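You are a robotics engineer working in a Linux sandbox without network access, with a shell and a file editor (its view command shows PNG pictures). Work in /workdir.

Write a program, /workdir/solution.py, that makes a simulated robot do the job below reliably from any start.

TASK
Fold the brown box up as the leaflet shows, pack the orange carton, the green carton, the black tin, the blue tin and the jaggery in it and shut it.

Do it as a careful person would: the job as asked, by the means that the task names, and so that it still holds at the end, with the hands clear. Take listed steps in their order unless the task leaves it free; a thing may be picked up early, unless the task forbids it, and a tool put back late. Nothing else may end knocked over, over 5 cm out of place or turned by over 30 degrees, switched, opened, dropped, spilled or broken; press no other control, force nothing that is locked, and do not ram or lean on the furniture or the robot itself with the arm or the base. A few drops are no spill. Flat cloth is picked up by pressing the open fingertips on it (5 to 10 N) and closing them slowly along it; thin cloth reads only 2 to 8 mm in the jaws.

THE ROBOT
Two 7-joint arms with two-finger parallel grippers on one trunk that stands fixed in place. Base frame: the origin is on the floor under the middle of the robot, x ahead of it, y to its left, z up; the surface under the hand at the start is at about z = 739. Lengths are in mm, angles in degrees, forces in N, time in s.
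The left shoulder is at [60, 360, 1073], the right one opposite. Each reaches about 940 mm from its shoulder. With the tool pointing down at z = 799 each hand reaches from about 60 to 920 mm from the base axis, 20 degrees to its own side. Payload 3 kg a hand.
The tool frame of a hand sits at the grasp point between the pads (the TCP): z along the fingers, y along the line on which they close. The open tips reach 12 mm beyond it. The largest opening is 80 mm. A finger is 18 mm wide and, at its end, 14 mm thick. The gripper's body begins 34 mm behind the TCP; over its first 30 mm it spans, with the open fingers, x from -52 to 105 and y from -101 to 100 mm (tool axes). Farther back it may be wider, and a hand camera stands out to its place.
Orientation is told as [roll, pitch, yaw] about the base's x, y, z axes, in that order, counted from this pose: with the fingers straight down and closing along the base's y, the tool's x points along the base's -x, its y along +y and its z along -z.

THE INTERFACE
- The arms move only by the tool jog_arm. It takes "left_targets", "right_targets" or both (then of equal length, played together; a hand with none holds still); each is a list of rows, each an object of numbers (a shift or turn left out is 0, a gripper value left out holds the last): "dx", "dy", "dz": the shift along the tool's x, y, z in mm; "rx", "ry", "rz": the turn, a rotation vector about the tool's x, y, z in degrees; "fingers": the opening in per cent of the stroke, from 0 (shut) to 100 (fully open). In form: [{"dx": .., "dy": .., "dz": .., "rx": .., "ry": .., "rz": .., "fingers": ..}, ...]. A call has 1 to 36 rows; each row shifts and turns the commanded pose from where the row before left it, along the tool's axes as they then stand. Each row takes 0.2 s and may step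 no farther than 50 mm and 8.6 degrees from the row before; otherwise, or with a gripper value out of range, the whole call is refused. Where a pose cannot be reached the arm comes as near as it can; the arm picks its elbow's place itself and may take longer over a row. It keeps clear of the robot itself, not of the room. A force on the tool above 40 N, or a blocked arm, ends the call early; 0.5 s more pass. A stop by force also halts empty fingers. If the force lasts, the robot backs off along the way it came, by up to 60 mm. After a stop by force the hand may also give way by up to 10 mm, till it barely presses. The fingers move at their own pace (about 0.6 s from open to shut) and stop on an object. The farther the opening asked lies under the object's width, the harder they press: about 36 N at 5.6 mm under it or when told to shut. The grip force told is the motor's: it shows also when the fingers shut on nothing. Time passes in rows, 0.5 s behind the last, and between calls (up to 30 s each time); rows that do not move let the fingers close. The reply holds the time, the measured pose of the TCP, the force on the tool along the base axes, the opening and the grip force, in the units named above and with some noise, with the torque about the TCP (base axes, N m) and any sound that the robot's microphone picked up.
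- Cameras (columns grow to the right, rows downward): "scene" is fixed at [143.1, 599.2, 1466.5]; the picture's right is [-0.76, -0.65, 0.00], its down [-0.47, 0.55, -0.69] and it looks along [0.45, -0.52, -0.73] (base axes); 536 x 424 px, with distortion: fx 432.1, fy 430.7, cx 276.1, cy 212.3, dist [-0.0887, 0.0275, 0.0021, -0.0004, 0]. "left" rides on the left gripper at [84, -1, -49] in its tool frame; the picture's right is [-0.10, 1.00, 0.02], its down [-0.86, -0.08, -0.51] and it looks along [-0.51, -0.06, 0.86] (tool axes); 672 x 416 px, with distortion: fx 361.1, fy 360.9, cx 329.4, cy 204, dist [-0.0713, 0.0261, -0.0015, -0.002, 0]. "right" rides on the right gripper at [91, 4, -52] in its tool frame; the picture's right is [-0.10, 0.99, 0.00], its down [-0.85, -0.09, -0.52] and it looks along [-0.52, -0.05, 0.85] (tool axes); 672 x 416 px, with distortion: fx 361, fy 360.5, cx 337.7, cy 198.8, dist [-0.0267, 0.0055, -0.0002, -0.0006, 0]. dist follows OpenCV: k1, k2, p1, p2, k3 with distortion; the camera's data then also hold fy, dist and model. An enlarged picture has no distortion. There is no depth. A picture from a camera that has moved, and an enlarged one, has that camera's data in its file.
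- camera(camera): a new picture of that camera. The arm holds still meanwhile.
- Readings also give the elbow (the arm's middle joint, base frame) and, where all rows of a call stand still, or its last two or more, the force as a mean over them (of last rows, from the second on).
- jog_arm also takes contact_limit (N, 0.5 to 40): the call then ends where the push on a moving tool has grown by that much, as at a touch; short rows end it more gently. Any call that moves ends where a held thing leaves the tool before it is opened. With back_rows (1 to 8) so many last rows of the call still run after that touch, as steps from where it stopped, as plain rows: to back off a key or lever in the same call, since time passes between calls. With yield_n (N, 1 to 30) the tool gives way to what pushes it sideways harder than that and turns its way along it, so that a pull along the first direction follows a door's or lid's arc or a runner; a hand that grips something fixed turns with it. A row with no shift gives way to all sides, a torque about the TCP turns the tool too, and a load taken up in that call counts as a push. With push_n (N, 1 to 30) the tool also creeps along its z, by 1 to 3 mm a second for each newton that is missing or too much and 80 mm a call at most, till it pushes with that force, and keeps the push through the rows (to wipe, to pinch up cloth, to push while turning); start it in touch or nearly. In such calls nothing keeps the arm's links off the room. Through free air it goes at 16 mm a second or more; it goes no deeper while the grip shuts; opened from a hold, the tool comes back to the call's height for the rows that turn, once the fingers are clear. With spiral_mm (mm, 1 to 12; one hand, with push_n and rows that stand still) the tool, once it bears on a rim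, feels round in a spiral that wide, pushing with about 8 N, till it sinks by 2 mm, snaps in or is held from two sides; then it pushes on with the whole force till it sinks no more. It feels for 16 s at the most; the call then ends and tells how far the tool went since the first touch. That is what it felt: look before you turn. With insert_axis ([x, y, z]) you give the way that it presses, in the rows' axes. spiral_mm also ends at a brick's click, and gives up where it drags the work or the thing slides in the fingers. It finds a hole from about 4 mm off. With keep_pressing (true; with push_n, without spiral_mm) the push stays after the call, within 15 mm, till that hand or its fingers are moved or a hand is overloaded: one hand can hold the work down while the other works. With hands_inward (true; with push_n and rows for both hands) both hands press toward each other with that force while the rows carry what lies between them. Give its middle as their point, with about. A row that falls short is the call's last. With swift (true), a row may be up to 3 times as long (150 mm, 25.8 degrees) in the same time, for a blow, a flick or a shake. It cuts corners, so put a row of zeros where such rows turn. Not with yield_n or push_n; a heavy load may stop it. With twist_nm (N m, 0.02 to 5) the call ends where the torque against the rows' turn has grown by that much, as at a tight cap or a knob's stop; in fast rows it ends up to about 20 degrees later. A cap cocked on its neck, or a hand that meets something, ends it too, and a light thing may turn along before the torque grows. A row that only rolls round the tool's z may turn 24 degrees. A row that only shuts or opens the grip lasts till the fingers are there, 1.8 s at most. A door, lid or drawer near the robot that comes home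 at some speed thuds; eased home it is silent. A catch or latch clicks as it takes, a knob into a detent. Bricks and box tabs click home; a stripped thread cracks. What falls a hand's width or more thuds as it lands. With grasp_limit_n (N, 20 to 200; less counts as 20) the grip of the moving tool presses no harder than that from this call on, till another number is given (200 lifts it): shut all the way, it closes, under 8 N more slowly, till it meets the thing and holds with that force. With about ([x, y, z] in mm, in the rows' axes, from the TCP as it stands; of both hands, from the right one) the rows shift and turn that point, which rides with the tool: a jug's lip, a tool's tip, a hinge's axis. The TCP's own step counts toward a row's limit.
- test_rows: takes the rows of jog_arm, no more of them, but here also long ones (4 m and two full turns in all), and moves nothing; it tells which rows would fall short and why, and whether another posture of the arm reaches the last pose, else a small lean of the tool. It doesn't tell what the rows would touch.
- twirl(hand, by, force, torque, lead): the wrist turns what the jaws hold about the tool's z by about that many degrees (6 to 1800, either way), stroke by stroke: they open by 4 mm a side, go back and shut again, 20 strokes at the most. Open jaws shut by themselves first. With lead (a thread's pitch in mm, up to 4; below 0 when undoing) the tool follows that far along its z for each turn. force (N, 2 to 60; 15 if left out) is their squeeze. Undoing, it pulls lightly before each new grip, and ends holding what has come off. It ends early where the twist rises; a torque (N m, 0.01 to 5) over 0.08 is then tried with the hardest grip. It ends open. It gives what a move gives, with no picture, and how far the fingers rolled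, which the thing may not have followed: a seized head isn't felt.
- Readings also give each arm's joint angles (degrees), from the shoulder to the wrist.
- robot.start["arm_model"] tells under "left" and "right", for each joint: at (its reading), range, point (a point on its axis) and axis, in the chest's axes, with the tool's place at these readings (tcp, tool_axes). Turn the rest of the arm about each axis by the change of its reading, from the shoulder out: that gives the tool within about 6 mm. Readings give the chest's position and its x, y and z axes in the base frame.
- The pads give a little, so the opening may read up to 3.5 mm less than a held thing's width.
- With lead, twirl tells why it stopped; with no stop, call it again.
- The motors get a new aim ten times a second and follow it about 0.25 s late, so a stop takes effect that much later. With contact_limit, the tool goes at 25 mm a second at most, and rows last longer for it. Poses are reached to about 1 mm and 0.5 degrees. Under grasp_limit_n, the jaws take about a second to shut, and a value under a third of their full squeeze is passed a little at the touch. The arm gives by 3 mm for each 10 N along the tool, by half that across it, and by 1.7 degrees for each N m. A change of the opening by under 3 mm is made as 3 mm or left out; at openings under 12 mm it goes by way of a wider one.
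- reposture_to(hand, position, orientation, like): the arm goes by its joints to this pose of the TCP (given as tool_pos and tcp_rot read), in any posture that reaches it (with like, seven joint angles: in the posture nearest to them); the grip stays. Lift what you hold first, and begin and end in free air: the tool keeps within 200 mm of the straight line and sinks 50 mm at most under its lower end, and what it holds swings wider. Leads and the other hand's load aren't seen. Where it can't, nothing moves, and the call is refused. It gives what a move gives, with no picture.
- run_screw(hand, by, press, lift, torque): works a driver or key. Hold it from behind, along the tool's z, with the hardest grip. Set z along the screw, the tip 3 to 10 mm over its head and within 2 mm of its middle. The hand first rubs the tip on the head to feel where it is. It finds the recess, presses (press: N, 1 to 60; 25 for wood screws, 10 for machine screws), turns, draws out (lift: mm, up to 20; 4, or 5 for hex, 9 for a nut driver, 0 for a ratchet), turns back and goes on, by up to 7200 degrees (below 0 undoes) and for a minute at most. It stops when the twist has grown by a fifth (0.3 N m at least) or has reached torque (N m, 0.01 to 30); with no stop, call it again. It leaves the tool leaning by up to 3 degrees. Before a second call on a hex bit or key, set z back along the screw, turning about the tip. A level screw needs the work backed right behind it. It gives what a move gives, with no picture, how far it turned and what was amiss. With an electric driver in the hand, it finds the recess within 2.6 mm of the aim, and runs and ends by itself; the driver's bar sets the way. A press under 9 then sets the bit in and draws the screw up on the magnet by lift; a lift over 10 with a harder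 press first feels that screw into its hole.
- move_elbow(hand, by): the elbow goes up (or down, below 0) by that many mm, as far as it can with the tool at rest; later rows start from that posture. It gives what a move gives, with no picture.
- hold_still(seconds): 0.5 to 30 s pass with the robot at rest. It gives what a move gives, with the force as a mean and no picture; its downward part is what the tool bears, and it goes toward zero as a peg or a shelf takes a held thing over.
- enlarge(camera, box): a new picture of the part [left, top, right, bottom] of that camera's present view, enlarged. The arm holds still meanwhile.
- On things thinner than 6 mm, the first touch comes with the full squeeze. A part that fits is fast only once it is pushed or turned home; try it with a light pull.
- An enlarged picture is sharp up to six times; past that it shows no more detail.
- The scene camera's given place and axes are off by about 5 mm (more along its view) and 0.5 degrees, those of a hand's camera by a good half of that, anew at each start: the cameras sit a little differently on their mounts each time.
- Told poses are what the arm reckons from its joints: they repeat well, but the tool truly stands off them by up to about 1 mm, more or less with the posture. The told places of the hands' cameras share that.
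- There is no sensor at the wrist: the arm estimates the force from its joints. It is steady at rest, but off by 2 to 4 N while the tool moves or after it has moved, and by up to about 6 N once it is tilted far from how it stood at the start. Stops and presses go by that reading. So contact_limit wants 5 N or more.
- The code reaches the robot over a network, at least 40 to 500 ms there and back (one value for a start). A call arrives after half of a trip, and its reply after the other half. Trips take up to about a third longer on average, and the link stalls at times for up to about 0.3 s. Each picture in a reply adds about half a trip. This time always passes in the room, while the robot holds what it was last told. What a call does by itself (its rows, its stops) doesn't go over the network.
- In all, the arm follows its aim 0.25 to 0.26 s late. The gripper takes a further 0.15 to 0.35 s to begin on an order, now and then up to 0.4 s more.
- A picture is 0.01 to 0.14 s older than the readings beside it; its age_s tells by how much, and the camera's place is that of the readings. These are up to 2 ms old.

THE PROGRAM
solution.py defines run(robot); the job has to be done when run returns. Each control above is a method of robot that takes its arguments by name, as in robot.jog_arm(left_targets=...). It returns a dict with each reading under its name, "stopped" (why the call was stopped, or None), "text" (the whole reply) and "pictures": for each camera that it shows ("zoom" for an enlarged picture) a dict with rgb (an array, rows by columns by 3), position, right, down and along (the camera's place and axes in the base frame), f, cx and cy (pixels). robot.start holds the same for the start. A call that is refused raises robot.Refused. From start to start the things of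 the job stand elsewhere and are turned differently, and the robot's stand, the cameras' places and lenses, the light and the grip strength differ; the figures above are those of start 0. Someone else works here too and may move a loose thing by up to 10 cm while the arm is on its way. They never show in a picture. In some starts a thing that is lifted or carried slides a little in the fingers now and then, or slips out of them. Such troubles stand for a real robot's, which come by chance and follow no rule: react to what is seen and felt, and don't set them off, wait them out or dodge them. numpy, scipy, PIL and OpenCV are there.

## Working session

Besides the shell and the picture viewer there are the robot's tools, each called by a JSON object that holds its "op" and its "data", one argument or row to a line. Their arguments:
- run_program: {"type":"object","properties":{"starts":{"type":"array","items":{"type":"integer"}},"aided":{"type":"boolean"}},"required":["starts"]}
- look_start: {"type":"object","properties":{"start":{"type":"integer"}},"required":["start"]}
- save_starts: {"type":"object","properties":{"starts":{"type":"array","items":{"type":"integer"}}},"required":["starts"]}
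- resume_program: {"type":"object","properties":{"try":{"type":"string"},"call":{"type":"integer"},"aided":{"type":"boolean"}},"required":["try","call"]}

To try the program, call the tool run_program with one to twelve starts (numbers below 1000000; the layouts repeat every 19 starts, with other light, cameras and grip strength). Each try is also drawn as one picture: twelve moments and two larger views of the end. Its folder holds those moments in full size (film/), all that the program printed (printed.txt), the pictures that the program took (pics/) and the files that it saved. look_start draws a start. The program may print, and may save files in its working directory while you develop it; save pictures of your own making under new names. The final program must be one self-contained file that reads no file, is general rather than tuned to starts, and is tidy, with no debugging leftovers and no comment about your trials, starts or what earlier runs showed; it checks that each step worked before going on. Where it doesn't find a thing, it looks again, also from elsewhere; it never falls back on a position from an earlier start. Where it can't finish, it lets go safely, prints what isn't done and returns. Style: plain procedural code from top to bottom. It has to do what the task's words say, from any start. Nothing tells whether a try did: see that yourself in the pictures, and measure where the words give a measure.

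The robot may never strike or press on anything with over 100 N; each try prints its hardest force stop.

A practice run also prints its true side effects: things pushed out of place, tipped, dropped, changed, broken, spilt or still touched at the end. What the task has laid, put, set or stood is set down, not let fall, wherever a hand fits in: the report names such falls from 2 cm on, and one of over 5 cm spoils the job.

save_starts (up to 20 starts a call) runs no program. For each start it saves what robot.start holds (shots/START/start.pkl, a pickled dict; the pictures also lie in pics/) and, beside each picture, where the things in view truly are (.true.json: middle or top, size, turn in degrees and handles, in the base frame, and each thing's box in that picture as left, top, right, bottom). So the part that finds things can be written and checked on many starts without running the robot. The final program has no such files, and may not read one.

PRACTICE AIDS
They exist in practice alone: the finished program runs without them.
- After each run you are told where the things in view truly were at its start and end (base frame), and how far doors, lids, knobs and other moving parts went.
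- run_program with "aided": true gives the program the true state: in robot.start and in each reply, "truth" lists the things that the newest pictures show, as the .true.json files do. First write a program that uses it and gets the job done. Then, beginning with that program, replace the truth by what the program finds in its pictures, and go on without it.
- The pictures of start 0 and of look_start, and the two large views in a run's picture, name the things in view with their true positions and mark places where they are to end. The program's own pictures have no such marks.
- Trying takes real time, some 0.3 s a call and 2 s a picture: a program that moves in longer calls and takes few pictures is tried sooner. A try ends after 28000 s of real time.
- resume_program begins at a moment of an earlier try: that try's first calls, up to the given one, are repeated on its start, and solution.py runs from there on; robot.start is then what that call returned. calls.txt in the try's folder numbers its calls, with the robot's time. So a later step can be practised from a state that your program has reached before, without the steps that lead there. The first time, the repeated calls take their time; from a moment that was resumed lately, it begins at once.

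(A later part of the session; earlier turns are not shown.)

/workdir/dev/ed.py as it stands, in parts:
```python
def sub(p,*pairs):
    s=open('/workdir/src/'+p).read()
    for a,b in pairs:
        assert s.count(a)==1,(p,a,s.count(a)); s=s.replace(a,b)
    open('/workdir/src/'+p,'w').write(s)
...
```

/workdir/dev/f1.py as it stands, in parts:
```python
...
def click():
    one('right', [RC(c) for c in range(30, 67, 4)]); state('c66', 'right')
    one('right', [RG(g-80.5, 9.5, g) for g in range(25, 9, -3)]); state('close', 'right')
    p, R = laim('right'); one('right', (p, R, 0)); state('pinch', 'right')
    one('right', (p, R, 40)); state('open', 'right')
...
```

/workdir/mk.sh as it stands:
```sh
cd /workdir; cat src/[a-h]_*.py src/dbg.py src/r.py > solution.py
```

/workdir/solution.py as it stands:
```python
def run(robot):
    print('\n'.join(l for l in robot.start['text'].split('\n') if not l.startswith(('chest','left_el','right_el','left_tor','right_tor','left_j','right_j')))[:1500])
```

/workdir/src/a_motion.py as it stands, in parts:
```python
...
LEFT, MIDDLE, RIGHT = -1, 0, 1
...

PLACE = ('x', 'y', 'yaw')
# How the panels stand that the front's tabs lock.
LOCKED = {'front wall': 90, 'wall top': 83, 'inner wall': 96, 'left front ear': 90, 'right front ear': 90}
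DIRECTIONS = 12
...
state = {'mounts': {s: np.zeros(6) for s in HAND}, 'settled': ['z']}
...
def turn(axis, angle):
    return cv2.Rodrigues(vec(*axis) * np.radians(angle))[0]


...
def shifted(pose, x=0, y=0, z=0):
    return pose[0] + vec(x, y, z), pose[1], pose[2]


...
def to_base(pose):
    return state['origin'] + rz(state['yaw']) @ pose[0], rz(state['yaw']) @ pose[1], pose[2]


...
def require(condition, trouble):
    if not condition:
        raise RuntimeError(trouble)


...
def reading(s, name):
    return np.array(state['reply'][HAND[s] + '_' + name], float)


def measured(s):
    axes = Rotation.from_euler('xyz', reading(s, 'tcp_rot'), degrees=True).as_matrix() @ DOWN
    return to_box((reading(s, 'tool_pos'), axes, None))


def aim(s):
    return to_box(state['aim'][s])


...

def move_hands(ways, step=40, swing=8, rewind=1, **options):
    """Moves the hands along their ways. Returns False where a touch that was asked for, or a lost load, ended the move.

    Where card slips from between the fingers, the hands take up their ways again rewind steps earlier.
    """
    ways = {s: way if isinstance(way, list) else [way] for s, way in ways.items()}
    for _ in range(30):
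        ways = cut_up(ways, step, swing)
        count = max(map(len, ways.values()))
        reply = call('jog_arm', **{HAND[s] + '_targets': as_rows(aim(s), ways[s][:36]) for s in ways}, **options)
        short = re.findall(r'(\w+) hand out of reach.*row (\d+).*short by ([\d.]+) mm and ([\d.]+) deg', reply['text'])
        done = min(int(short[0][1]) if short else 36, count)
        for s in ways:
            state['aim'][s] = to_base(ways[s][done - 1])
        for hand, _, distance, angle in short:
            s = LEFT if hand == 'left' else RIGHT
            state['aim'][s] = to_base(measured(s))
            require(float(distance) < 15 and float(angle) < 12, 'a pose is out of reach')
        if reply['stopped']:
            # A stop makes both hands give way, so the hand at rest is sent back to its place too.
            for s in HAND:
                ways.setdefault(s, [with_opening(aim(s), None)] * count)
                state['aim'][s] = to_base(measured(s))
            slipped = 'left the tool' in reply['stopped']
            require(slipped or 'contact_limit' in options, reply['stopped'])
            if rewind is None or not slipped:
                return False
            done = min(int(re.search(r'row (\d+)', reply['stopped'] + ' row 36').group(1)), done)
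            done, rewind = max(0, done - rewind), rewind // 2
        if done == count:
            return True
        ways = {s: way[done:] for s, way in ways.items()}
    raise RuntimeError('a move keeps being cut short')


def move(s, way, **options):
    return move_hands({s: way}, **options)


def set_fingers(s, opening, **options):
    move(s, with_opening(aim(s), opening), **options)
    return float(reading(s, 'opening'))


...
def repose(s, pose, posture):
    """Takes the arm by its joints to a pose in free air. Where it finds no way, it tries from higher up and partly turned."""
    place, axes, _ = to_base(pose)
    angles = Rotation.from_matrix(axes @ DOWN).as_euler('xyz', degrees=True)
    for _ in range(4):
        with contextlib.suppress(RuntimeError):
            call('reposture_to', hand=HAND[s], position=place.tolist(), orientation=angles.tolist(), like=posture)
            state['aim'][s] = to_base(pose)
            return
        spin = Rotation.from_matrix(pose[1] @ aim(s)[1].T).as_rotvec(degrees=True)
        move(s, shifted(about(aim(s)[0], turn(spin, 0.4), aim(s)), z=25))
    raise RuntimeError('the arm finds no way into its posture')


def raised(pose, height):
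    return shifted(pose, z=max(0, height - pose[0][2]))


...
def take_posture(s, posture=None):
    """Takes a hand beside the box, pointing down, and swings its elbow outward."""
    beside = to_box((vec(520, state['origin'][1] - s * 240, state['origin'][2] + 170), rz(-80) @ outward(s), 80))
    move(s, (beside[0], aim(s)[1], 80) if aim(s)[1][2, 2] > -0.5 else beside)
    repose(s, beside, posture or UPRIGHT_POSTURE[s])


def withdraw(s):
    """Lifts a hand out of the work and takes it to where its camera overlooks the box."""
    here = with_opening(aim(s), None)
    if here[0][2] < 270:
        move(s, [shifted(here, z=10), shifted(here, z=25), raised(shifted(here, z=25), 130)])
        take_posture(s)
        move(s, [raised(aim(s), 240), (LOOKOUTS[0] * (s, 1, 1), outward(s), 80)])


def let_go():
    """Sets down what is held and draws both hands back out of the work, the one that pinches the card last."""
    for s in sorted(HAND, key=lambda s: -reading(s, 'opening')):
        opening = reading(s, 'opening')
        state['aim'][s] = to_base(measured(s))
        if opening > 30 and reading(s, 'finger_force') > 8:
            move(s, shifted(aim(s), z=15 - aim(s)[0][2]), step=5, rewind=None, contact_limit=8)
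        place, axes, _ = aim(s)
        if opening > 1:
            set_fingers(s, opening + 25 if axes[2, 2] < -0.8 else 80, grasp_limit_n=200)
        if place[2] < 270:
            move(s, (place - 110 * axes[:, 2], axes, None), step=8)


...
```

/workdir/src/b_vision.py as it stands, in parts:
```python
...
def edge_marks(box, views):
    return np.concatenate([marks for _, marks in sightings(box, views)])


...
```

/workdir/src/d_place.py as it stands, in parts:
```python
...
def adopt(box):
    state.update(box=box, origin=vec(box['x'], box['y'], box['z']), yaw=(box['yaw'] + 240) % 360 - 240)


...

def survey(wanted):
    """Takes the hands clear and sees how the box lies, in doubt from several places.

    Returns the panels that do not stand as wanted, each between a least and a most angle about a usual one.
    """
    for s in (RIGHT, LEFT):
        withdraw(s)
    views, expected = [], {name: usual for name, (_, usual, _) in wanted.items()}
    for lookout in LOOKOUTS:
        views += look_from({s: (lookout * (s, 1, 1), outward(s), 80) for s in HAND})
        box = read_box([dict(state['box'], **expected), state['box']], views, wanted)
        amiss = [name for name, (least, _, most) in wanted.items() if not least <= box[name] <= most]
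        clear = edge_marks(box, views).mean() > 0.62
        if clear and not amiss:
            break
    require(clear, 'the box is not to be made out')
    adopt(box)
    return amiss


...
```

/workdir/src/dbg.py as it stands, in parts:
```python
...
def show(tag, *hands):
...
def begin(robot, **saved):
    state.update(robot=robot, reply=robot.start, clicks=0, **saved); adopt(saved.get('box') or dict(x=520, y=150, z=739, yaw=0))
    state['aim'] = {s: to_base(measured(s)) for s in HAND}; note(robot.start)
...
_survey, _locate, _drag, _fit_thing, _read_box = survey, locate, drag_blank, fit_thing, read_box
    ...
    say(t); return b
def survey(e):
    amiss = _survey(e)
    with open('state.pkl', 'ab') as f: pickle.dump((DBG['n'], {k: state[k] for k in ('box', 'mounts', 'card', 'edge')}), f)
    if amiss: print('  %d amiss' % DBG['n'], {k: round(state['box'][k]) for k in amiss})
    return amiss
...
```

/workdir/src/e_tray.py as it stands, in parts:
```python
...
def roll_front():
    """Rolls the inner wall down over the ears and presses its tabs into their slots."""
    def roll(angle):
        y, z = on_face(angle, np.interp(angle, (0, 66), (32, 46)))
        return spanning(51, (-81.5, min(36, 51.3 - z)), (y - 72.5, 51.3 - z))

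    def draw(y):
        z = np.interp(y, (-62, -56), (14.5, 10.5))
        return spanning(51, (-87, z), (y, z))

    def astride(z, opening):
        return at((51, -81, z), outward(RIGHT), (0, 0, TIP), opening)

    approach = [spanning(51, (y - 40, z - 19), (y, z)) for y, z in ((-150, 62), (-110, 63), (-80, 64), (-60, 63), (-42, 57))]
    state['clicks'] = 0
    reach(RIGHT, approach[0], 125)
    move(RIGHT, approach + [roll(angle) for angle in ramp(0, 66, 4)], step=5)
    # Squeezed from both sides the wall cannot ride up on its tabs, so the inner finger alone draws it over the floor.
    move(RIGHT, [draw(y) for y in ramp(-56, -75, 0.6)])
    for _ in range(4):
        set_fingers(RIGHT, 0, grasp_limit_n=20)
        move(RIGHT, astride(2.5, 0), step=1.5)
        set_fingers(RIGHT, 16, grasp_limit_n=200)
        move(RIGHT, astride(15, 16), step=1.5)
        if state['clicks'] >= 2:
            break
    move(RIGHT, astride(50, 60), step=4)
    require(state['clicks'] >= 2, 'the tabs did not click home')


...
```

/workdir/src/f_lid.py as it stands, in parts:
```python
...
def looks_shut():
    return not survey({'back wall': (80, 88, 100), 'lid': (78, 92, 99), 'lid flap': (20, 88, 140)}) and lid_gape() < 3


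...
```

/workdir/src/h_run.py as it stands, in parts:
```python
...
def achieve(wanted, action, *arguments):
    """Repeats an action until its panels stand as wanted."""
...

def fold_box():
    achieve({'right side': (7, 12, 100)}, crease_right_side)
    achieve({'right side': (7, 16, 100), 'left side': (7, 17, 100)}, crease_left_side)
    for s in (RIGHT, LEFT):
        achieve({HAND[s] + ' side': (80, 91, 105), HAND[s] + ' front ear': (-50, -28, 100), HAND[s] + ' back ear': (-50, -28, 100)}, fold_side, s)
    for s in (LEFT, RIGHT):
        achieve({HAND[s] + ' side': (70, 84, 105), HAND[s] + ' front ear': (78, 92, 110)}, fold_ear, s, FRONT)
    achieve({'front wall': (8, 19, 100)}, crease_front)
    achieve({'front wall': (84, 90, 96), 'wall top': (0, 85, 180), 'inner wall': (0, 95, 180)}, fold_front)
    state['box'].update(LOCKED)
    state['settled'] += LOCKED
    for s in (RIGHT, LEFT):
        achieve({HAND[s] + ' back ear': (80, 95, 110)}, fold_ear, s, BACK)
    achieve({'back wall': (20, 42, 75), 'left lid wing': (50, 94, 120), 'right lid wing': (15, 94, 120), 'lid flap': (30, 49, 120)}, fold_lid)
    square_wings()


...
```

View /workdir/runs/100_start108/film.png

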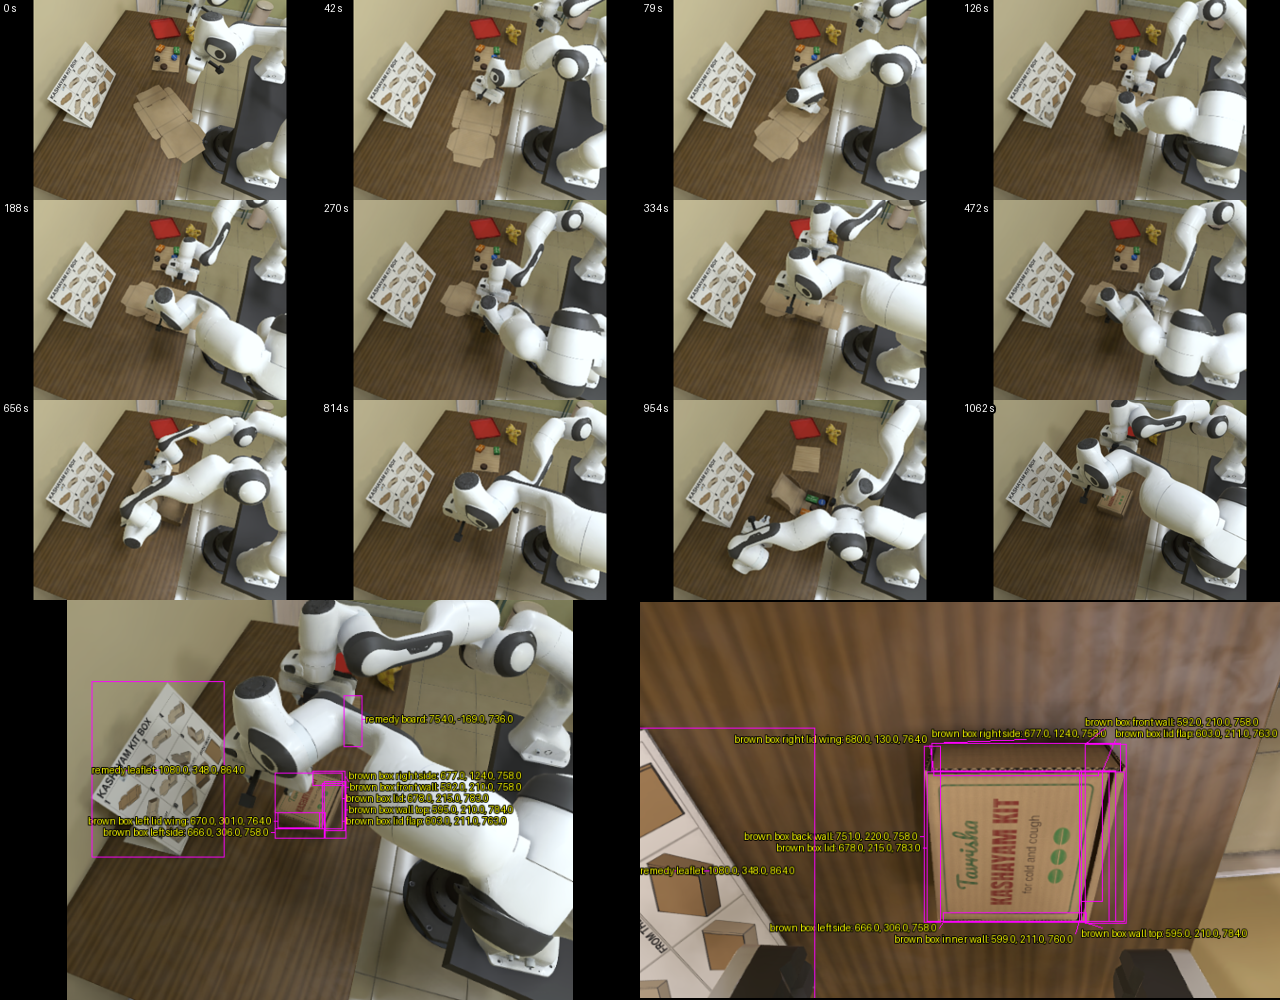

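```bash
cd /workdir; for f in runs/0[89]*/notes.txt; do grep "LID=" $f | tail -1 | grep -o "m0.*" | sed 's/err [^ ]* //' | tr '\n' ';'; done; echo; cat src/g_pack.py src/c_things.py; cat dev/ed.py
```

```text
m0.80 LBE=101/90 BW=88 FL=46/86 LID=94;m0.89 LW=87/95 FL=48/87 LID=93;m0.93 FW=97/90 BW=88 FL=45/87 LID=94;m0.84 RBE=81/89 LBE=81/90 FW=104/90 FL=66/87 LID=93;m0.93 FW=97/90 BW=88 FL=46/87 LID=93;m0.92 FW=97/90 BW=88 FL=46/86 LID=94;m0.93 BW=86 FL=54/87 LID=94;m0.88 RBE=80/90 BW=87 FL=50/87 LID=93;m0.94 BW=87 FL=54/87 LID=94;m0.89 BW=95/88 FL=60/86 LID=86/94;m0.95 BW=88 FL=50/87 LID=93;m0.89 BW=96/88 FL=60/87 LID=84/92;m0.88 BW=95/88 FL=57/87 LID=85/93;m0.96 LBE=98/90 BW=87 FL=47/87 LID=93;m0.88 RBE=97/90 LBE=96/90 BW=87 FL=49/87 LID=93;m0.87 BW=96/88 FL=59/87 LID=84/93;m0.83 BW=100/28 FL=65/50 LID=79/-1;m0.84 LS=97/90 BW=87 FL=86/90 LID=89;m0.88 BW=96/88 FL=46/87 LID=84/93;m0.93 BW=88 FL=87 LID=94;m0.95 RBE=98/90 BW=87 FL=87 LID=94;m0.95 LBE=97/90 BW=87 FL=87 LID=94;m0.93 LBE=81/90 BW=87 FL=86 LID=94;m0.95 BW=87 FL=87 LID=94;m0.87 RBE=99/90 BW=88 FL=87 LID=93;m0.77 RBE=97/89 LBE=80/89 BW=86 FL=65/92 LID=87;m0.76 LBE=80/89 BW=87 FL=65/92 LID=86;m0.92 RBE=97/90 LBE=80/90 BW=87 FL=90/87 LID=94;m0.96 BW=87 FL=86 LID=93;
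# ---------------------------------------------------------------- packing

def upright(x, y, z, heading=90, opening=None):
    """A hand that points down, with the middle of its fingertips at a place."""
    return at((x, y, z), rz(heading) @ DOWN, (0, 0, TIP), opening)


def spot_in_box(place):
    return to_box((vec(*place, 0), DOWN, None))[0][:2]


def in_box(thing):
    return all(np.abs(spot_in_box(thing['place'])) < (90, 75))


def heading_for(thing):
    return 10 if thing['round'] else (thing['yaw'] + 80) % 180 - 80


def look_down(place, height, heading):
    """A picture from the right hand over a place of the base frame, or as near to it as the arm reaches."""
    arm = place - shoulder(RIGHT)
    pose = post(*(shoulder(RIGHT) + arm * min(1, 755 / np.linalg.norm(arm))), height, heading)
    return look_from({RIGHT: [raised(with_opening(aim(RIGHT), None), 150), pose]})


def overlook(middle, span):
    return [look_down(middle + span * vec(*offset), 300, 0)[0] for offset in ((-0.63, -0.33), (-0.63, 0.4), (-0.07, 0.07))]


def inspect(thing):
    heading = heading_for(thing)
    views = look_down(thing['place'] + 15 * rz(heading)[:2, 0], 170, heading)
    return fit_thing(spot_thing(thing, views, thing['place'], 60), views)


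def locate(thing):
    """Finds a thing where it last was, else round about there, in the box or on the rest of the table."""
    finds = []
    for middle, span in ((None, 0), (thing['place'], 150), (state['origin'][:2], 150), (RIGHT_HALF, 300)):
        if span:
            thing = spot_thing(thing, overlook(middle, span), middle, span)
        found = inspect(thing)
        moved = np.linalg.norm(found['place'] - thing['place']) > 8
        finds.append(inspect(found) if moved else found)
        if finds[-1]['match'] > (CLEAR_MATCH if span or moved else FAINT_MATCH):
            break
    found = max(finds, key=lambda find: find['match'])
    require(found['match'] > FAINT_MATCH, f"the {thing['name']} is not to be found")
    return found


def distance_to(thing, points):
    """How far points in the base frame lie outside a thing, seen from above."""
    local = np.abs((points - thing['place']) @ rz(thing['yaw'])[:2, :2])
    if thing['round']:
        return np.linalg.norm(local, axis=-1) - thing['width'] / 2
    over = local - (thing['length'] / 2, thing['width'] / 2)
    return np.linalg.norm(np.maximum(over, 0), axis=-1) + np.minimum(over.max(axis=-1), 0)


def best_grasp(thing, things):
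    """The grasp that leaves the most room round the fingers: its merit, its heading and its shift along the thing."""
    half = thing['width'] / 2 + 6
    fingers = np.array([(x, k * y) for x in (-9, 0, 9) for k in (-1, 1) for y in (half, half + 9, half + 17)])
    tray = dict(place=state['origin'][:2], yaw=state['yaw'], round=False, length=183, width=152)
    if thing['round']:
        choices = [(heading, 0) for heading in range(-80, 100, 10)]
    else:
        choices = [(heading_for(thing), shift) for shift in range(-18, 19, 3)]
    grasps = []
    for heading, shift in choices:
        points = thing['place'] + (fingers + (shift, 0)) @ rz(-heading)[:2, :2]
        room = min(8, np.abs(distance_to(tray, points)).min() - 8,
                   *[distance_to(other, points).min() for name, other in things.items() if name != thing['name']])
        grasps.append((room - 0.15 * abs(shift) - 0.005 * abs(heading - 10), heading, shift))
    return max(grasps)


def holding(thing):
    """Whether a thing is still between the fingers. Notes where it is, and its width as they feel it."""
    thing['place'], width = reading(RIGHT, 'tool_pos')[:2], reading(RIGHT, 'opening') + 1
    held = abs(width - thing['width'] + 1) < 9
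    if held:
        thing['felt'] = width
    return held


def half_width(thing):
    return thing.get('felt', thing['width']) / 2


def put_in(thing, things, x, y):
    """Carries a thing low to the box and sets it down on the floor, and notes where to look for it next."""
    _, heading, shift = best_grasp(thing, things)
    offset, heading = shift * rz(heading)[:2, 0], heading - state['yaw']
    views = look_from({RIGHT: upright(*spot_in_box(thing['place'] + offset), 58, heading, thing['width'] + 12)}, step=20)
    near = fit_thing(thing, views)
    if near['match'] > CLEAR_MATCH and np.linalg.norm(near['place'] - thing['place']) < 8:
        thing['place'] = (near['place'] + thing['place']) / 2
    elif np.linalg.norm(thing['place'] - thing.pop('doubted_at', 0)) > 5:
        # The thing has been moved, or a neighbour hides it from this low: another look from above tells which.
        thing['doubted_at'] = thing['place']
        return
    grasp = upright(*spot_in_box(thing['place'] + offset), thing['level'] + 6.5, heading)
    move(RIGHT, shifted(grasp, z=22), step=15)
    if not move(RIGHT, grasp, step=5, contact_limit=8):
        return
    set_fingers(RIGHT, 0, grasp_limit_n=20)
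    thing.update(level=ELSEWHERE, spread=IN_SHADOW * THINGS[thing['name']]['spread'])
    heading = 90 if x else 0
    if grasp[0][0] > 150:
        legs = [([raised(grasp, 58)], 12), ([upright(215, y + shift, 46, heading), upright(170, y + shift, 72, heading)], 40)]
    else:
        legs = [([raised(grasp, 84)], 12)]
    for way, step in legs + [([upright(x, y + shift, 72, heading)], 40), ([upright(x, y + shift, 35, heading)], 15)]:
        whole = move(RIGHT, way, step=step, rewind=None)
        if not (holding(thing) and whole):
            break
    else:
        move(RIGHT, upright(x, y + shift, 9.5, heading), step=5, rewind=None, contact_limit=8)
        thing['yaw'] = state['yaw'] + 90
    set_fingers(RIGHT, thing['width'] + 8, grasp_limit_n=200)
    move(RIGHT, raised(aim(RIGHT), 50), step=12)


def nudge(thing, s):
    """Pushes a thing on the box's floor toward side s with the back of the shut fingers."""
    x, y = spot_in_box(thing['place'])
    behind = s * (half_width(thing) + 14.5)
    reach(RIGHT, upright(x - behind - 6 * s, y, 32, opening=0))
    if move(RIGHT, upright(x - behind - 6 * s, y, 10), step=5, contact_limit=8):
        move(RIGHT, upright(s * (76 - half_width(thing)) - behind, y, 10), step=4)
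        thing['place'] = to_base(shifted(aim(RIGHT), x=behind))[0][:2]
    move(RIGHT, [shifted(aim(RIGHT), x=-4 * s), shifted(aim(RIGHT), x=-4 * s, z=30)], step=15)


def slide(thing, goal):
    """Draws a thing to a place of the box's frame with the shut fingers on its top."""
    start = spot_in_box(thing['place'])
    touch = start - np.clip(start / 8, -6, 6)
    reach(RIGHT, upright(*touch, thing['level'] + 29, opening=0))
    require(not move(RIGHT, upright(*touch, thing['level'] + 9), step=1.5, contact_limit=6), 'the thing is not under the hand')
    pressed = shifted(aim(RIGHT), z=-2)
    move(RIGHT, [pressed, shifted(pressed, *(goal - start))], step=3)
    thing['place'] = to_base(at((*goal, 0), DOWN))[0][:2]
    move(RIGHT, shifted(aim(RIGHT), z=30), step=15)


def roomier_place(thing, things):
    places = [thing['place'] + 20 * rz(angle)[:2, 0] for angle in range(0, 360, 30)]
    return spot_in_box(max(places, key=lambda place: best_grasp(dict(thing, place=place), things)[0]))


def watch_box():
    """Sees from the idle left hand whether the box still stands where it did, and finds it again if not."""
    aside = {LEFT: (vec(-260, 50, 280), outward(LEFT), 80)}
    if edge_marks(state['box'], look_from(aside)).mean() < 0.55:
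        survey({})
        move_hands(aside)


def advance(thing, things):
    """Takes a thing a step toward its place, or returns True where it lies there.

    The cartons go into the back corners and the tins into the front ones, with room along the walls for the lid's wings and flap.
    """
    second = any(other.get('side') == LEFT and other['round'] == thing['round'] for other in things.values())
    s = thing.setdefault('side', RIGHT if second else LEFT)
    x, y = spot_in_box(thing['place'])
    row, leeway = (0, 30) if s == MIDDLE else (-36 if thing['round'] else 30, 5 if abs(x) < 42 else 8)
    askew = 0 if thing['round'] else abs((thing['yaw'] - state['yaw']) % 180 - 90)
    astray = abs(x) + half_width(thing) > 82 or abs(y - row) > leeway or askew > 20
    if astray and best_grasp(thing, things)[0] < 0:
        attempt(slide, thing, (32 * s, row) if in_box(thing) else roomier_place(thing, things))
    elif astray:
        attempt(put_in, thing, things, 32 * s, row)
    elif s != MIDDLE and s * x + half_width(thing) < 69:
        attempt(nudge, thing, s)
    else:
        return True
    return False


def stow(names, things):
    """Brings things to their places: first what is in the box already, then what has the most room round it."""
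    def readiness(name):
        return 100 * in_box(things[name]) + best_grasp(things[name], things)[0] - tries[name]

    tries = dict.fromkeys(names, 0)
    while tries:
        name = max(tries, key=readiness)
        while name in tries:
            tries[name] += 1
            require(tries[name] <= 14, f'the {name} does not go into its place')
            things[name] = locate(things[name])
            if readiness(name) < max(map(readiness, tries)) - 5:
                break
            watch_box()
            if advance(things[name], things):
                del tries[name]


def pack():
    watch_box()
    views = overlook(RIGHT_HALF, 300)
    things = {name: spot_thing(dict(THINGS[name], name=name, level=ON_BOARD), views, RIGHT_HALF, 300) for name in THINGS}
    middle = np.median([thing['place'] for thing in things.values()], axis=0)
    things = {name: spot_thing(thing, views, middle, 190) for name, thing in things.items()}
    corners = [name for name in THINGS if name != 'jaggery']
    # The corners are gone over a second time while the fingers still have room in the middle.
    for names in (corners, corners, ['jaggery']):
        stow(names, things)


# ---------------------------------------------------------------- the shapes of the things to pack

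def tint_of(rgb):
    red, green, blue = np.moveaxis(np.log(rgb + 10), -1, 0)
    return np.stack([(red + green + blue) / 3, red - green, blue - green], axis=-1)


def silhouette(thing, view, z):
    """A thing's outline as a camera sees it against the level z: points from the thing's middle, and their directions."""
    if thing['round']:
        normals = np.array([rz(angle)[:, 0] for angle in range(0, 360, 10)])
        rim = normals * thing['width'] / 2
    else:
        sides = [(rz(angle), part) for angle in (0, 90, 180, 270) for part in np.linspace(-0.85, 0.85, 9)]
        normals = np.array([axes[:, 0] for axes, _ in sides]) @ rz(-thing['yaw'])
        rim = np.array([axes @ (1, part, 0) for axes, part in sides]) * (thing['length'] / 2, thing['width'] / 2, 0) @ rz(-thing['yaw'])
    eye = camera_pose(view)[0] - (*thing['place'], z)
    rays = np.array([rim * girth + (0, 0, state['origin'][2] + thing['level'] + height - z) for height, girth in thing['girths'].items()]) - eye
    cast = eye - rays * eye[2] / rays[..., 2:]
    return cast[(cast * normals).sum(axis=2).argmax(axis=0), np.arange(len(rim))], normals @ rz(90)


def thing_maps(thing, view, grid, pitch, weight):
    """On a level grid: how like a thing the colour is, and ridge maps. An edge that does not bound that colour counts by weight."""
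    plan = from_above(view, view['rgb'], grid, np.nan)
    seen = np.isfinite(plan[..., 0])
    misfit = np.fmin(np.linalg.norm((tint_of(plan) - state['card'] - thing['tint']) / thing['spread'], axis=-1), 3.5).astype(np.float32)
    unlettered = cv2.morphologyEx(misfit, cv2.MORPH_OPEN, cv2.getStructuringElement(cv2.MORPH_ELLIPSE, (12 // pitch + 1,) * 2))
    bounds = np.clip(ndimage.morphological_gradient(unlettered, 8 // pitch + 1), weight, 1)
    return seen, np.exp(-unlettered ** 4 / 30), np.where(seen, certainty(ridges(edge_energy(plan), 1.5, 2.5) / 2) * bounds, 0.3)


def match_thing(thing, views, span, pitch, choices=(), weight=0.4):
    """The place within span and the choice of its other values at which a thing's outline and colour match best."""
    def placed(shape):
        outlines = [silhouette(shape, view, z) for view in views]
        score = likeness * np.mean([line_scores(ridge, np.clip(points / pitch, -rim, rim), tangents, rim) / len(points)
                                    for ridge, (points, tangents) in zip(maps, outlines)], axis=0)
        _, best, _, (column, row) = cv2.minMaxLoc(score)
        return dict(shape, found_at=grid[row + rim, column + rim, :2], match=best)

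    rim, z = 60 // pitch, state['origin'][2] + thing['level'] + 10
    grid = level_grid(thing['place'], z, span // pitch + rim, pitch)
    seen, likeness, maps = zip(*[thing_maps(thing, view, grid, pitch, weight) for view in views])
    likeness = cv2.blur(sum(likeness) / sum(seen).clip(1), (30 // pitch,) * 2)[rim:-rim, rim:-rim]
    thing = placed(thing)
    for name, values in choices:
        if name == 'width' or not thing['round']:
            thing = max((placed(dict(thing, **{name: value})) for value in values), key=lambda shape: shape['match'])
    return dict(thing, place=thing['found_at'])


def spot_thing(thing, views, place, span):
    return match_thing(dict(thing, place=place, yaw=0), views, span, 2, [('yaw', range(0, 180, 6))])


def fit_thing(thing, views):
    """A thing's exact place, turn and size. In its match all edges count alike, since shadowed card may have its colour."""
    sizes = [(size, THINGS[thing['name']][size] * ramp(0.92, 1.08, 0.02)) for size in ('width', 'length')]
    thing = match_thing(thing, views, 14, 1, ([('yaw', thing['yaw'] + ramp(-6, 6, 1))] + sizes) * 2)
    thing['match'] = match_thing(thing, views, 0, 1, weight=1)['match']
    return dict(thing, length=thing['width']) if thing['round'] else thing


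def sub(p,*pairs):
    s=open('/workdir/src/'+p).read()
    for a,b in pairs:
        assert s.count(a)==1,(p,a,s.count(a)); s=s.replace(a,b)
    open('/workdir/src/'+p,'w').write(s)
def between(p,a,b,new):
    s=open('/workdir/src/'+p).read(); i=s.index(a); j=s.index(b,i+1) if b else len(s)
    open('/workdir/src/'+p,'w').write(s[:i]+new+s[j:])
```

```bash
cd /workdir/dev; python - <<'EOF'
from ed import *
sub('a_motion.py',
("def move_hands(ways, step=40, swing=8, rewind=1, **options):","def move_hands(ways, step=40, swing=8, rewind=1, loosely=False, **options):"),
("""rewind steps earlier.
    \"\"\"""","""rewind steps earlier.
    Moved loosely, a hand may stay where its arm's posture takes it no farther.
    \"\"\""""),
("""        for hand, _, distance, angle in short:
            s = LEFT if hand == 'left' else RIGHT
            state['aim'][s] = to_base(measured(s))
            require(float(distance) < 15 and float(angle) < 12, 'a pose is out of reach')
""","""        for hand, *_ in short:
            s = LEFT if hand == 'left' else RIGHT
            state['aim'][s] = to_base(measured(s))
        if any(float(distance) > 15 or float(angle) > 12 for *_, distance, angle in short):
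            break
"""),
("    raise RuntimeError('a move keeps being cut short')\n","    require(loosely, 'a pose is out of reach')\n    return False\n"),
("turn(spin, 0.4), aim(s)), z=25))","turn(spin, 0.4), aim(s)), z=25), loosely=True)"),
("> -0.5 else beside)","> -0.5 else beside, loosely=True)"),
("raised(shifted(here, z=25), 130)])\n","raised(shifted(here, z=25), 130)], loosely=True)\n        require(aim(s)[0][2] > 80, 'a hand does not come clear of the box')\n"),
("axes, None), step=8)","axes, None), step=8, loosely=True)"))
sub('e_tray.py',
("    state['clicks'] = 0\n",""),
("""    for _ in range(4):
        set_fingers(RIGHT, 0, grasp_limit_n=20)
        move(RIGHT, astride(2.5, 0), step=1.5)
        set_fingers(RIGHT, 16, grasp_limit_n=200)
        move(RIGHT, astride(15, 16), step=1.5)
        if state['clicks'] >= 2:
            break
    move(RIGHT, astride(50, 60), step=4)
    require(state['clicks'] >= 2, 'the tabs did not click home')
""","""    for z in (2.5, 0.5, -1, -2, -3):
        set_fingers(RIGHT, 0, grasp_limit_n=20)
        move(RIGHT, astride(z, 0), step=1.5)
        set_fingers(RIGHT, 16, grasp_limit_n=200)
        # One quick step takes the push back, so that the freed hand does not drop onto the wall.
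        move(RIGHT, astride(max(z + 12, 11), 16))
        if state['clicks'] >= TABS:
            break
    move(RIGHT, astride(50, 60), step=4)
"""))
sub('a_motion.py',("PLACE = ('x', 'y', 'yaw')\n","PLACE = ('x', 'y', 'yaw')\nTABS = 2\n"))
sub('h_run.py',
("""    achieve({'front wall': (84, 90, 96), 'wall top': (0, 85, 180), 'inner wall': (0, 95, 180)}, fold_front)
    state['box'].update(LOCKED)
    state['settled'] += LOCKED
""","    lock_front()\n"),
("def fold_box():",'''def lock_front():
    """Folds the front wall till it is seen to stand and both its tabs are heard to click."""
    state['clicks'] = 0
    for _ in range(3):
        achieve({'front wall': (84, 90, 96), 'wall top': (0, 85, 180), 'inner wall': (0, 95, 180)}, fold_front)
        if state['clicks'] >= TABS:
            state['box'].update(LOCKED)
            state['settled'] += LOCKED
            return
    raise RuntimeError('the tabs do not click home')


def fold_box():'''))
sub('d_place.py',
("""        clear = edge_marks(box, views).mean() > 0.62
        if clear and not amiss:
            break
    require(clear, 'the box is not to be made out')
    adopt(box)
    return amiss
""","""        likeness = edge_marks(box, views).mean()
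        if likeness > sure and not amiss:
            break
    require(likeness > 0.62, 'the box is not to be made out')
    adopt(box)
    return amiss if likeness > sure else list(wanted)
"""),
("def survey(wanted):","def survey(wanted, sure=0.62):"),
("Returns the panels that do not stand as wanted,","Returns the panels that are not surely seen to stand as wanted,"))
sub('f_lid.py',("'lid flap': (20, 88, 140)})","'lid flap': (20, 88, 140)}, 0.8)"))
EOF
cat > ../src/r.py <<'EOF'
def run(robot):
    begin(robot, box={'x':512,'y':200,'z':741.5,'yaw':-87,'right side':90,'left side':85,'left front ear':-28,'right front ear':-25,'left back ear':-30,'right back ear':-25})
    take_posture(LEFT); show('a', LEFT); print(reading(LEFT,'joint angles'))
    withdraw(LEFT); set_fingers(RIGHT, 40)
    print(_survey({'left side': (70, 84, 105), 'left front ear': (78, 92, 110)}), state['box'])
EOF
sh ../mk.sh
```

```text
(no output)
```

{"op": "resume_program", "data": {
  "try": "100_start102",
  "call": 122
}}

```text
start 102: the program ran to its end; ended at 304 s after 14 calls; force stops 0; side effects: none; picture: runs/108_start102/film.png
truly, at the start (base frame, mm): brown box middle [591.0, 204.0, 743.0], turned -131.0 degrees; orange carton middle [540.0, -14.0, 759.0], turned 35.0 degrees; brown box inside top [592.0, 203.0, 745.0], turned -131.0 degrees; green carton middle [502.0, -117.0, 759.0], turned -95.0 degrees; black tin middle [608.0, -76.0, 759.0], turned -3.0 degrees; blue tin middle [563.0, -151.0, 759.0], turned -91.0 degrees; jaggery middle [640.0, -197.0, 759.0], turned -54.0 degrees; brown box front wall middle [512.0, 273.0, 743.0], turned to -0.0 degrees (shut 90.0, open 0.0); brown box back wall middle [669.0, 136.0, 743.0], turned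 to -0.0 degrees (shut 90.0, open 0.0); brown box left side middle [668.0, 292.0, 743.0], turned to 0.0 degrees (shut 90.0, open 0.0); brown box right side middle [514.0, 117.0, 743.0], turned to 0.0 degrees (shut 90.0, open 0.0); brown box wall top middle [491.0, 292.0, 743.0], turned to -0.0 degrees (shut 90.0, open 0.0); brown box left front ear middle [588.0, 361.0, 743.0], turned to -0.0 degrees (shut 90.0, open 0.0); brown box left back ear middle [746.0, 224.0, 743.0], turned to 0.0 degrees (shut 90.0, open 0.0); brown box inner wall middle [470.0, 310.0, 743.0], turned to -0.0 degrees (shut 90.0, open 0.0); brown box right front ear middle [435.0, 186.0, 743.0], turned to -0.0 degrees (shut 90.0, open 0.0)
truly, at the end (base frame, mm): brown box middle [512.0, 200.0, 743.0], turned -87.0 degrees; orange carton middle [540.0, -13.0, 759.0], turned 35.0 degrees; brown box inside top [514.0, 200.0, 745.0], turned -87.0 degrees; green carton middle [502.0, -117.0, 759.0], turned -95.0 degrees; black tin middle [608.0, -76.0, 759.0], turned -3.0 degrees; blue tin middle [563.0, -151.0, 759.0], turned -91.0 degrees; jaggery middle [640.0, -197.0, 759.0], turned -54.0 degrees; brown box right back ear middle [619.0, 102.0, 768.0], turned to -25.5 degrees (shut 90.0, open 0.0); brown box left back ear middle [606.0, 314.0, 767.0], turned to -30.5 degrees (shut 90.0, open 0.0); brown box right side middle [517.0, 109.0, 768.0], turned to 89.9 degrees (shut 90.0, open 0.0); brown box left side middle [507.0, 294.0, 768.0], turned to 85.0 degrees (shut 90.0, open 0.0); brown box left front ear middle [434.0, 261.0, 771.0], turned to 91.3 degrees (shut 90.0, open 0.0); brown box right front ear middle [416.0, 91.0, 768.0], turned to -25.5 degrees (shut 90.0, open 0.0);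 brown box back wall middle [616.0, 206.0, 743.0], turned to -0.0 degrees (shut 90.0, open 0.0); brown box left lid wing middle [712.0, 318.0, 744.0], turned to 1.4 degrees (shut 90.0, open 0.0); brown box right lid wing middle [724.0, 106.0, 744.0], turned to 1.3 degrees (shut 90.0, open 0.0)
truly, parts that move: brown box front wall turns from 90 (shut) to 0 (open) degrees: -0 at the start, -0 to 1.7 on the way, 0 at the end; brown box back wall turns from 90 (shut) to 0 (open) degrees: -0 at the start, -0.1 to 14.1 on the way, -0 at the end; brown box left side turns from 90 (shut) to 0 (open) degrees: 0 at the start, 0 to 154.3 on the way, 85 at the end; brown box right side turns from 90 (shut) to 0 (open) degrees: 0 at the start, 0 to 152.1 on the way, 89.9 at the end; brown box wall top turns from 90 (shut) to 0 (open) degrees: -0 at the start, -0 to -0 on the way, -0 at the end; brown box left front ear turns from 90 (shut) to 0 (open) degrees: -0 at the start, -57.4 to 154.2 on the way, 91.3 at the end; brown box left back ear turns from 90 (shut) to 0 (open) degrees: 0 at the start, -57.3 to 0 on the way, -30.5 at the end; brown box inner wall turns from 90 (shut) to 0 (open) degrees: -0 at the start, -0 to -0 on the way, -0 at the end
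  1 !! left hand out of reach .. row 4: joint 5, 6 at its end (1 is at the shoulder); short by 39.0 mm and 3.0 degrees)
2 a: l(-239.5,20.8,170.1)F(-1,-0,-1)g80.0
[-96.8  28.2  84.7 140.8 -41.7  44.6 -60.3]
[] {'x': np.float64(511.81295245284747), 'y': np.float64(200.55045493748574), 'z': 741.5, 'yaw': np.float64(-87.33323852804611), 'right side': np.float64(88.51599197215232), 'left side': np.float64(86.8156247973362), 'left front ear': np.float64(91.91102039046127), 'right front ear': np.float64(-26.99909048541874), 'left back ear': np.float64(-35.00108767426416), 'right back ear': np.float64(-25.002804002016862)}
```

```bash
cd /workdir; cat > src/r.py <<'EOF'
def run(robot):
    begin(robot, box={'x':446,'y':154,'z':740.5,'yaw':-76,'right side':90,'left side':90,'left front ear':90,'right front ear':90,'left back ear':-33,'right back ear':-30,'front wall':19})
    let_go()
    print(_survey({'front wall': (84, 90, 96), 'wall top': (0, 85, 180), 'inner wall': (0, 95, 180)}), {k: round(v) for k, v in state['box'].items()})
    state['card'] = state['edge'] = None
    lock_front(); print(state['clicks'])
    achieve({'right back ear': (80, 95, 110)}, fold_ear, RIGHT, BACK)
EOF
sed -i 's/^def survey(e):/def survey(e, *a):/; s/amiss = _survey(e)/amiss = _survey(e, *a)/' src/dbg.py; sh mk.sh
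```

```text
(no output)
```

{"op": "resume_program", "data": {
  "try": "100_start105",
  "call": 209
}}

```text
start 105: the program ran to its end; ended at 603 s after 59 calls; force stops 1, the hardest at 40 N; side effects: none; picture: runs/109_start105/film.png
truly, at the start (base frame, mm): brown box middle [497.0, 96.0, 742.0], turned -54.0 degrees; orange carton middle [565.0, -157.0, 758.0], turned -22.0 degrees; brown box inside top [498.0, 97.0, 744.0], turned -54.0 degrees; green carton middle [650.0, -213.0, 758.0], turned -37.0 degrees; black tin middle [642.0, -322.0, 758.0], turned 122.0 degrees; blue tin middle [526.0, -292.0, 758.0], turned 32.0 degrees; jaggery middle [550.0, -375.0, 758.0], turned -29.0 degrees; remedy board middle [598.0, -275.0, 744.0], turned -16.0 degrees; brown box back wall middle [582.0, 157.0, 742.0], turned to -0.0 degrees (shut 90.0, open 0.0); brown box left side middle [429.0, 191.0, 742.0], turned to 0.0 degrees (shut 90.0, open 0.0); brown box front wall middle [412.0, 35.0, 742.0], turned to -0.0 degrees (shut 90.0, open 0.0); brown box right side middle [565.0, 1.0, 742.0], turned to 0.0 degrees (shut 90.0, open 0.0); brown box left back ear middle [513.0, 251.0, 742.0], turned to 0.0 degrees (shut 90.0, open 0.0); brown box right back ear middle [649.0, 62.0, 742.0], turned to 0.0 degrees (shut 90.0, open 0.0); brown box wall top middle [389.0, 19.0, 742.0], turned to -0.0 degrees (shut 90.0, open 0.0); brown box left front ear middle [344.0, 129.0, 742.0], turned to -0.0 degrees (shut 90.0, open 0.0)
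truly, at the end (base frame, mm): brown box middle [445.0, 154.0, 742.0], turned -77.0 degrees; orange carton middle [565.0, -157.0, 758.0], turned -22.0 degrees; brown box inside top [447.0, 155.0, 744.0], turned -77.0 degrees; green carton middle [650.0, -213.0, 758.0], turned -37.0 degrees; blue tin middle [526.0, -292.0, 758.0], turned 32.0 degrees; brown box left back ear middle [518.0, 281.0, 767.0], turned to -32.9 degrees (shut 90.0, open 0.0); brown box left side middle [425.0, 244.0, 767.0], turned to 89.9 degrees (shut 90.0, open 0.0); brown box right side middle [466.0, 65.0, 767.0], turned to 90.2 degrees (shut 90.0, open 0.0); brown box right back ear middle [530.0, 109.0, 767.0], turned to 96.8 degrees (shut 90.0, open 0.0); brown box wall top middle [371.0, 137.0, 793.0], turned to 80.9 degrees (shut 90.0, open 0.0); brown box inner wall middle [375.0, 138.0, 769.0], turned to 98.2 degrees (shut 90.0, open 0.0); brown box back wall middle [547.0, 178.0, 742.0], turned to -0.0 degrees (shut 90.0, open 0.0); brown box front wall middle [368.0, 136.0, 767.0], turned to 89.5 degrees (shut 90.0, open 0.0); brown box left lid wing middle [623.0, 304.0, 742.0], turned to 0.0 degrees (shut 90.0, open 0.0); brown box right lid wing middle [670.0, 97.0, 743.0], turned to 1.3 degrees (shut 90.0, open 0.0); brown box lid middle [643.0, 200.0, 742.0], turned to 0.0 degrees (shut 90.0, open 0.0)
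truly, parts that move: brown box back wall turns from 90 (shut) to 0 (open) degrees: -0 at the start, -0 to 0.4 on the way, -0 at the end; brown box left side turns from 90 (shut) to 0 (open) degrees: 0 at the start, 0 to 90.4 on the way, 89.9 at the end; brown box front wall turns from 90 (shut) to 0 (open) degrees: -0 at the start, -0 to 89.9 on the way, 89.5 at the end; brown box right side turns from 90 (shut) to 0 (open) degrees: 0 at the start, 0 to 90.2 on the way, 90.2 at the end; brown box left back ear turns from 90 (shut) to 0 (open) degrees: 0 at the start, -33.6 to 0 on the way, -32.9 at the end; brown box right back ear turns from 90 (shut) to 0 (open) degrees: 0 at the start, -29.9 to 162.7 on the way, 96.8 at the end; brown box wall top turns from 90 (shut) to 0 (open) degrees: -0 at the start, -0 to 81.3 on the way, 80.9 at the end; brown box left front ear turns from 90 (shut) to 0 (open) degrees: -0 at the start, -0 to -0 on the way, -0 at the end
[] {'x': 446, 'y': 150, 'z': 740, 'yaw': -77, 'right side': 92, 'left side': 87, 'left front ear': 90, 'right front ear': 90, 'left back ear': -36, 'right back ear': -28, 'front wall': 93, 'wall top': 72, 'inner wall': 93}
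2
```

```bash
cd /workdir; python dev/packed.py 100; : > src/r.py; sh mk.sh; cat dev/packed.py
```

```text
"""the last close picture of the right hand in each try: the packed box before shutting"""
import sys,glob,json,cv2,numpy as np
ims=[]
for d in sorted(sum((glob.glob('/workdir/runs/%s_*'%p) for p in sys.argv[1:]),[])):
    F=sorted(glob.glob(d+'/pics/*_right.json'),key=lambda f:int(f.split('/')[-1].split('_')[0]))
    f=[f for f in F if json.load(open(f))['position'][2]<1000][-1]
    im=cv2.resize(cv2.imread(f[:-4]+'png')[:,90:590],(300,250),interpolation=cv2.INTER_AREA); cv2.putText(im,d.split('/')[-1],(3,243),0,.5,(255,255,255),1); ims.append(im)
ims+=[ims[0]*0]*(-len(ims)%4); cv2.imwrite('/tmp/m.png',np.vstack([np.hstack(ims[k:k+4]) for k in range(0,len(ims),4)]))Traceback (most recent call last):
  File "/workdir/dev/packed.py", line 6, in <module>
    f=[f for f in F if json.load(open(f))['position'][2]<1000][-1]
      ~~~~~~~~~~~~~~~~~~~~~~~~~~~~~~~~~~~~~~~~~~~~~~~~~~~~~~~~^^^^
IndexError: list index out of range
```

View /tmp/m.png

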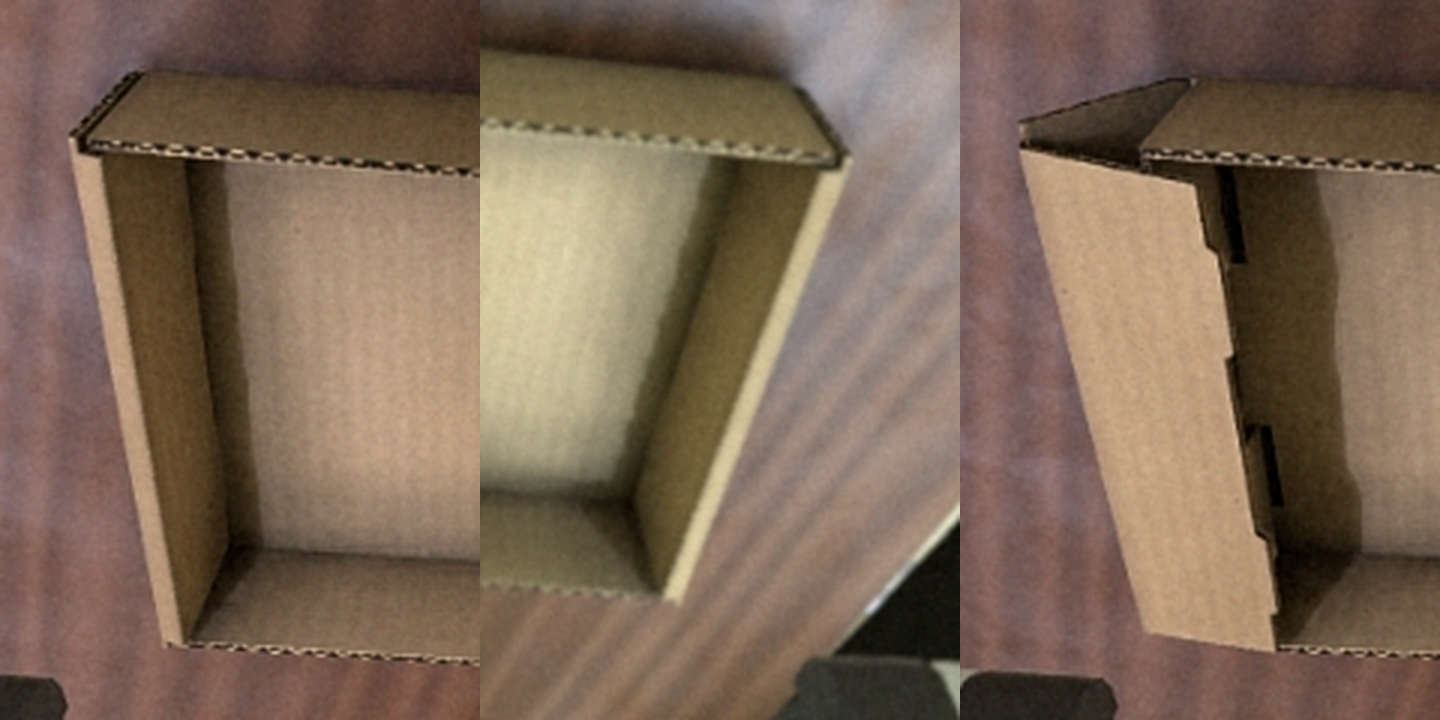

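```bash
cd /workdir; sed -i "s/f=\[f for f in F if json.load(open(f))\['position'\]\[2\]<1000\]\[-1\]/f=([f for f in F if json.load(open(f))['position'][2]<1000] or F)[-1]/" dev/packed.py; python dev/packed.py 100
```

```text
(no output)
```

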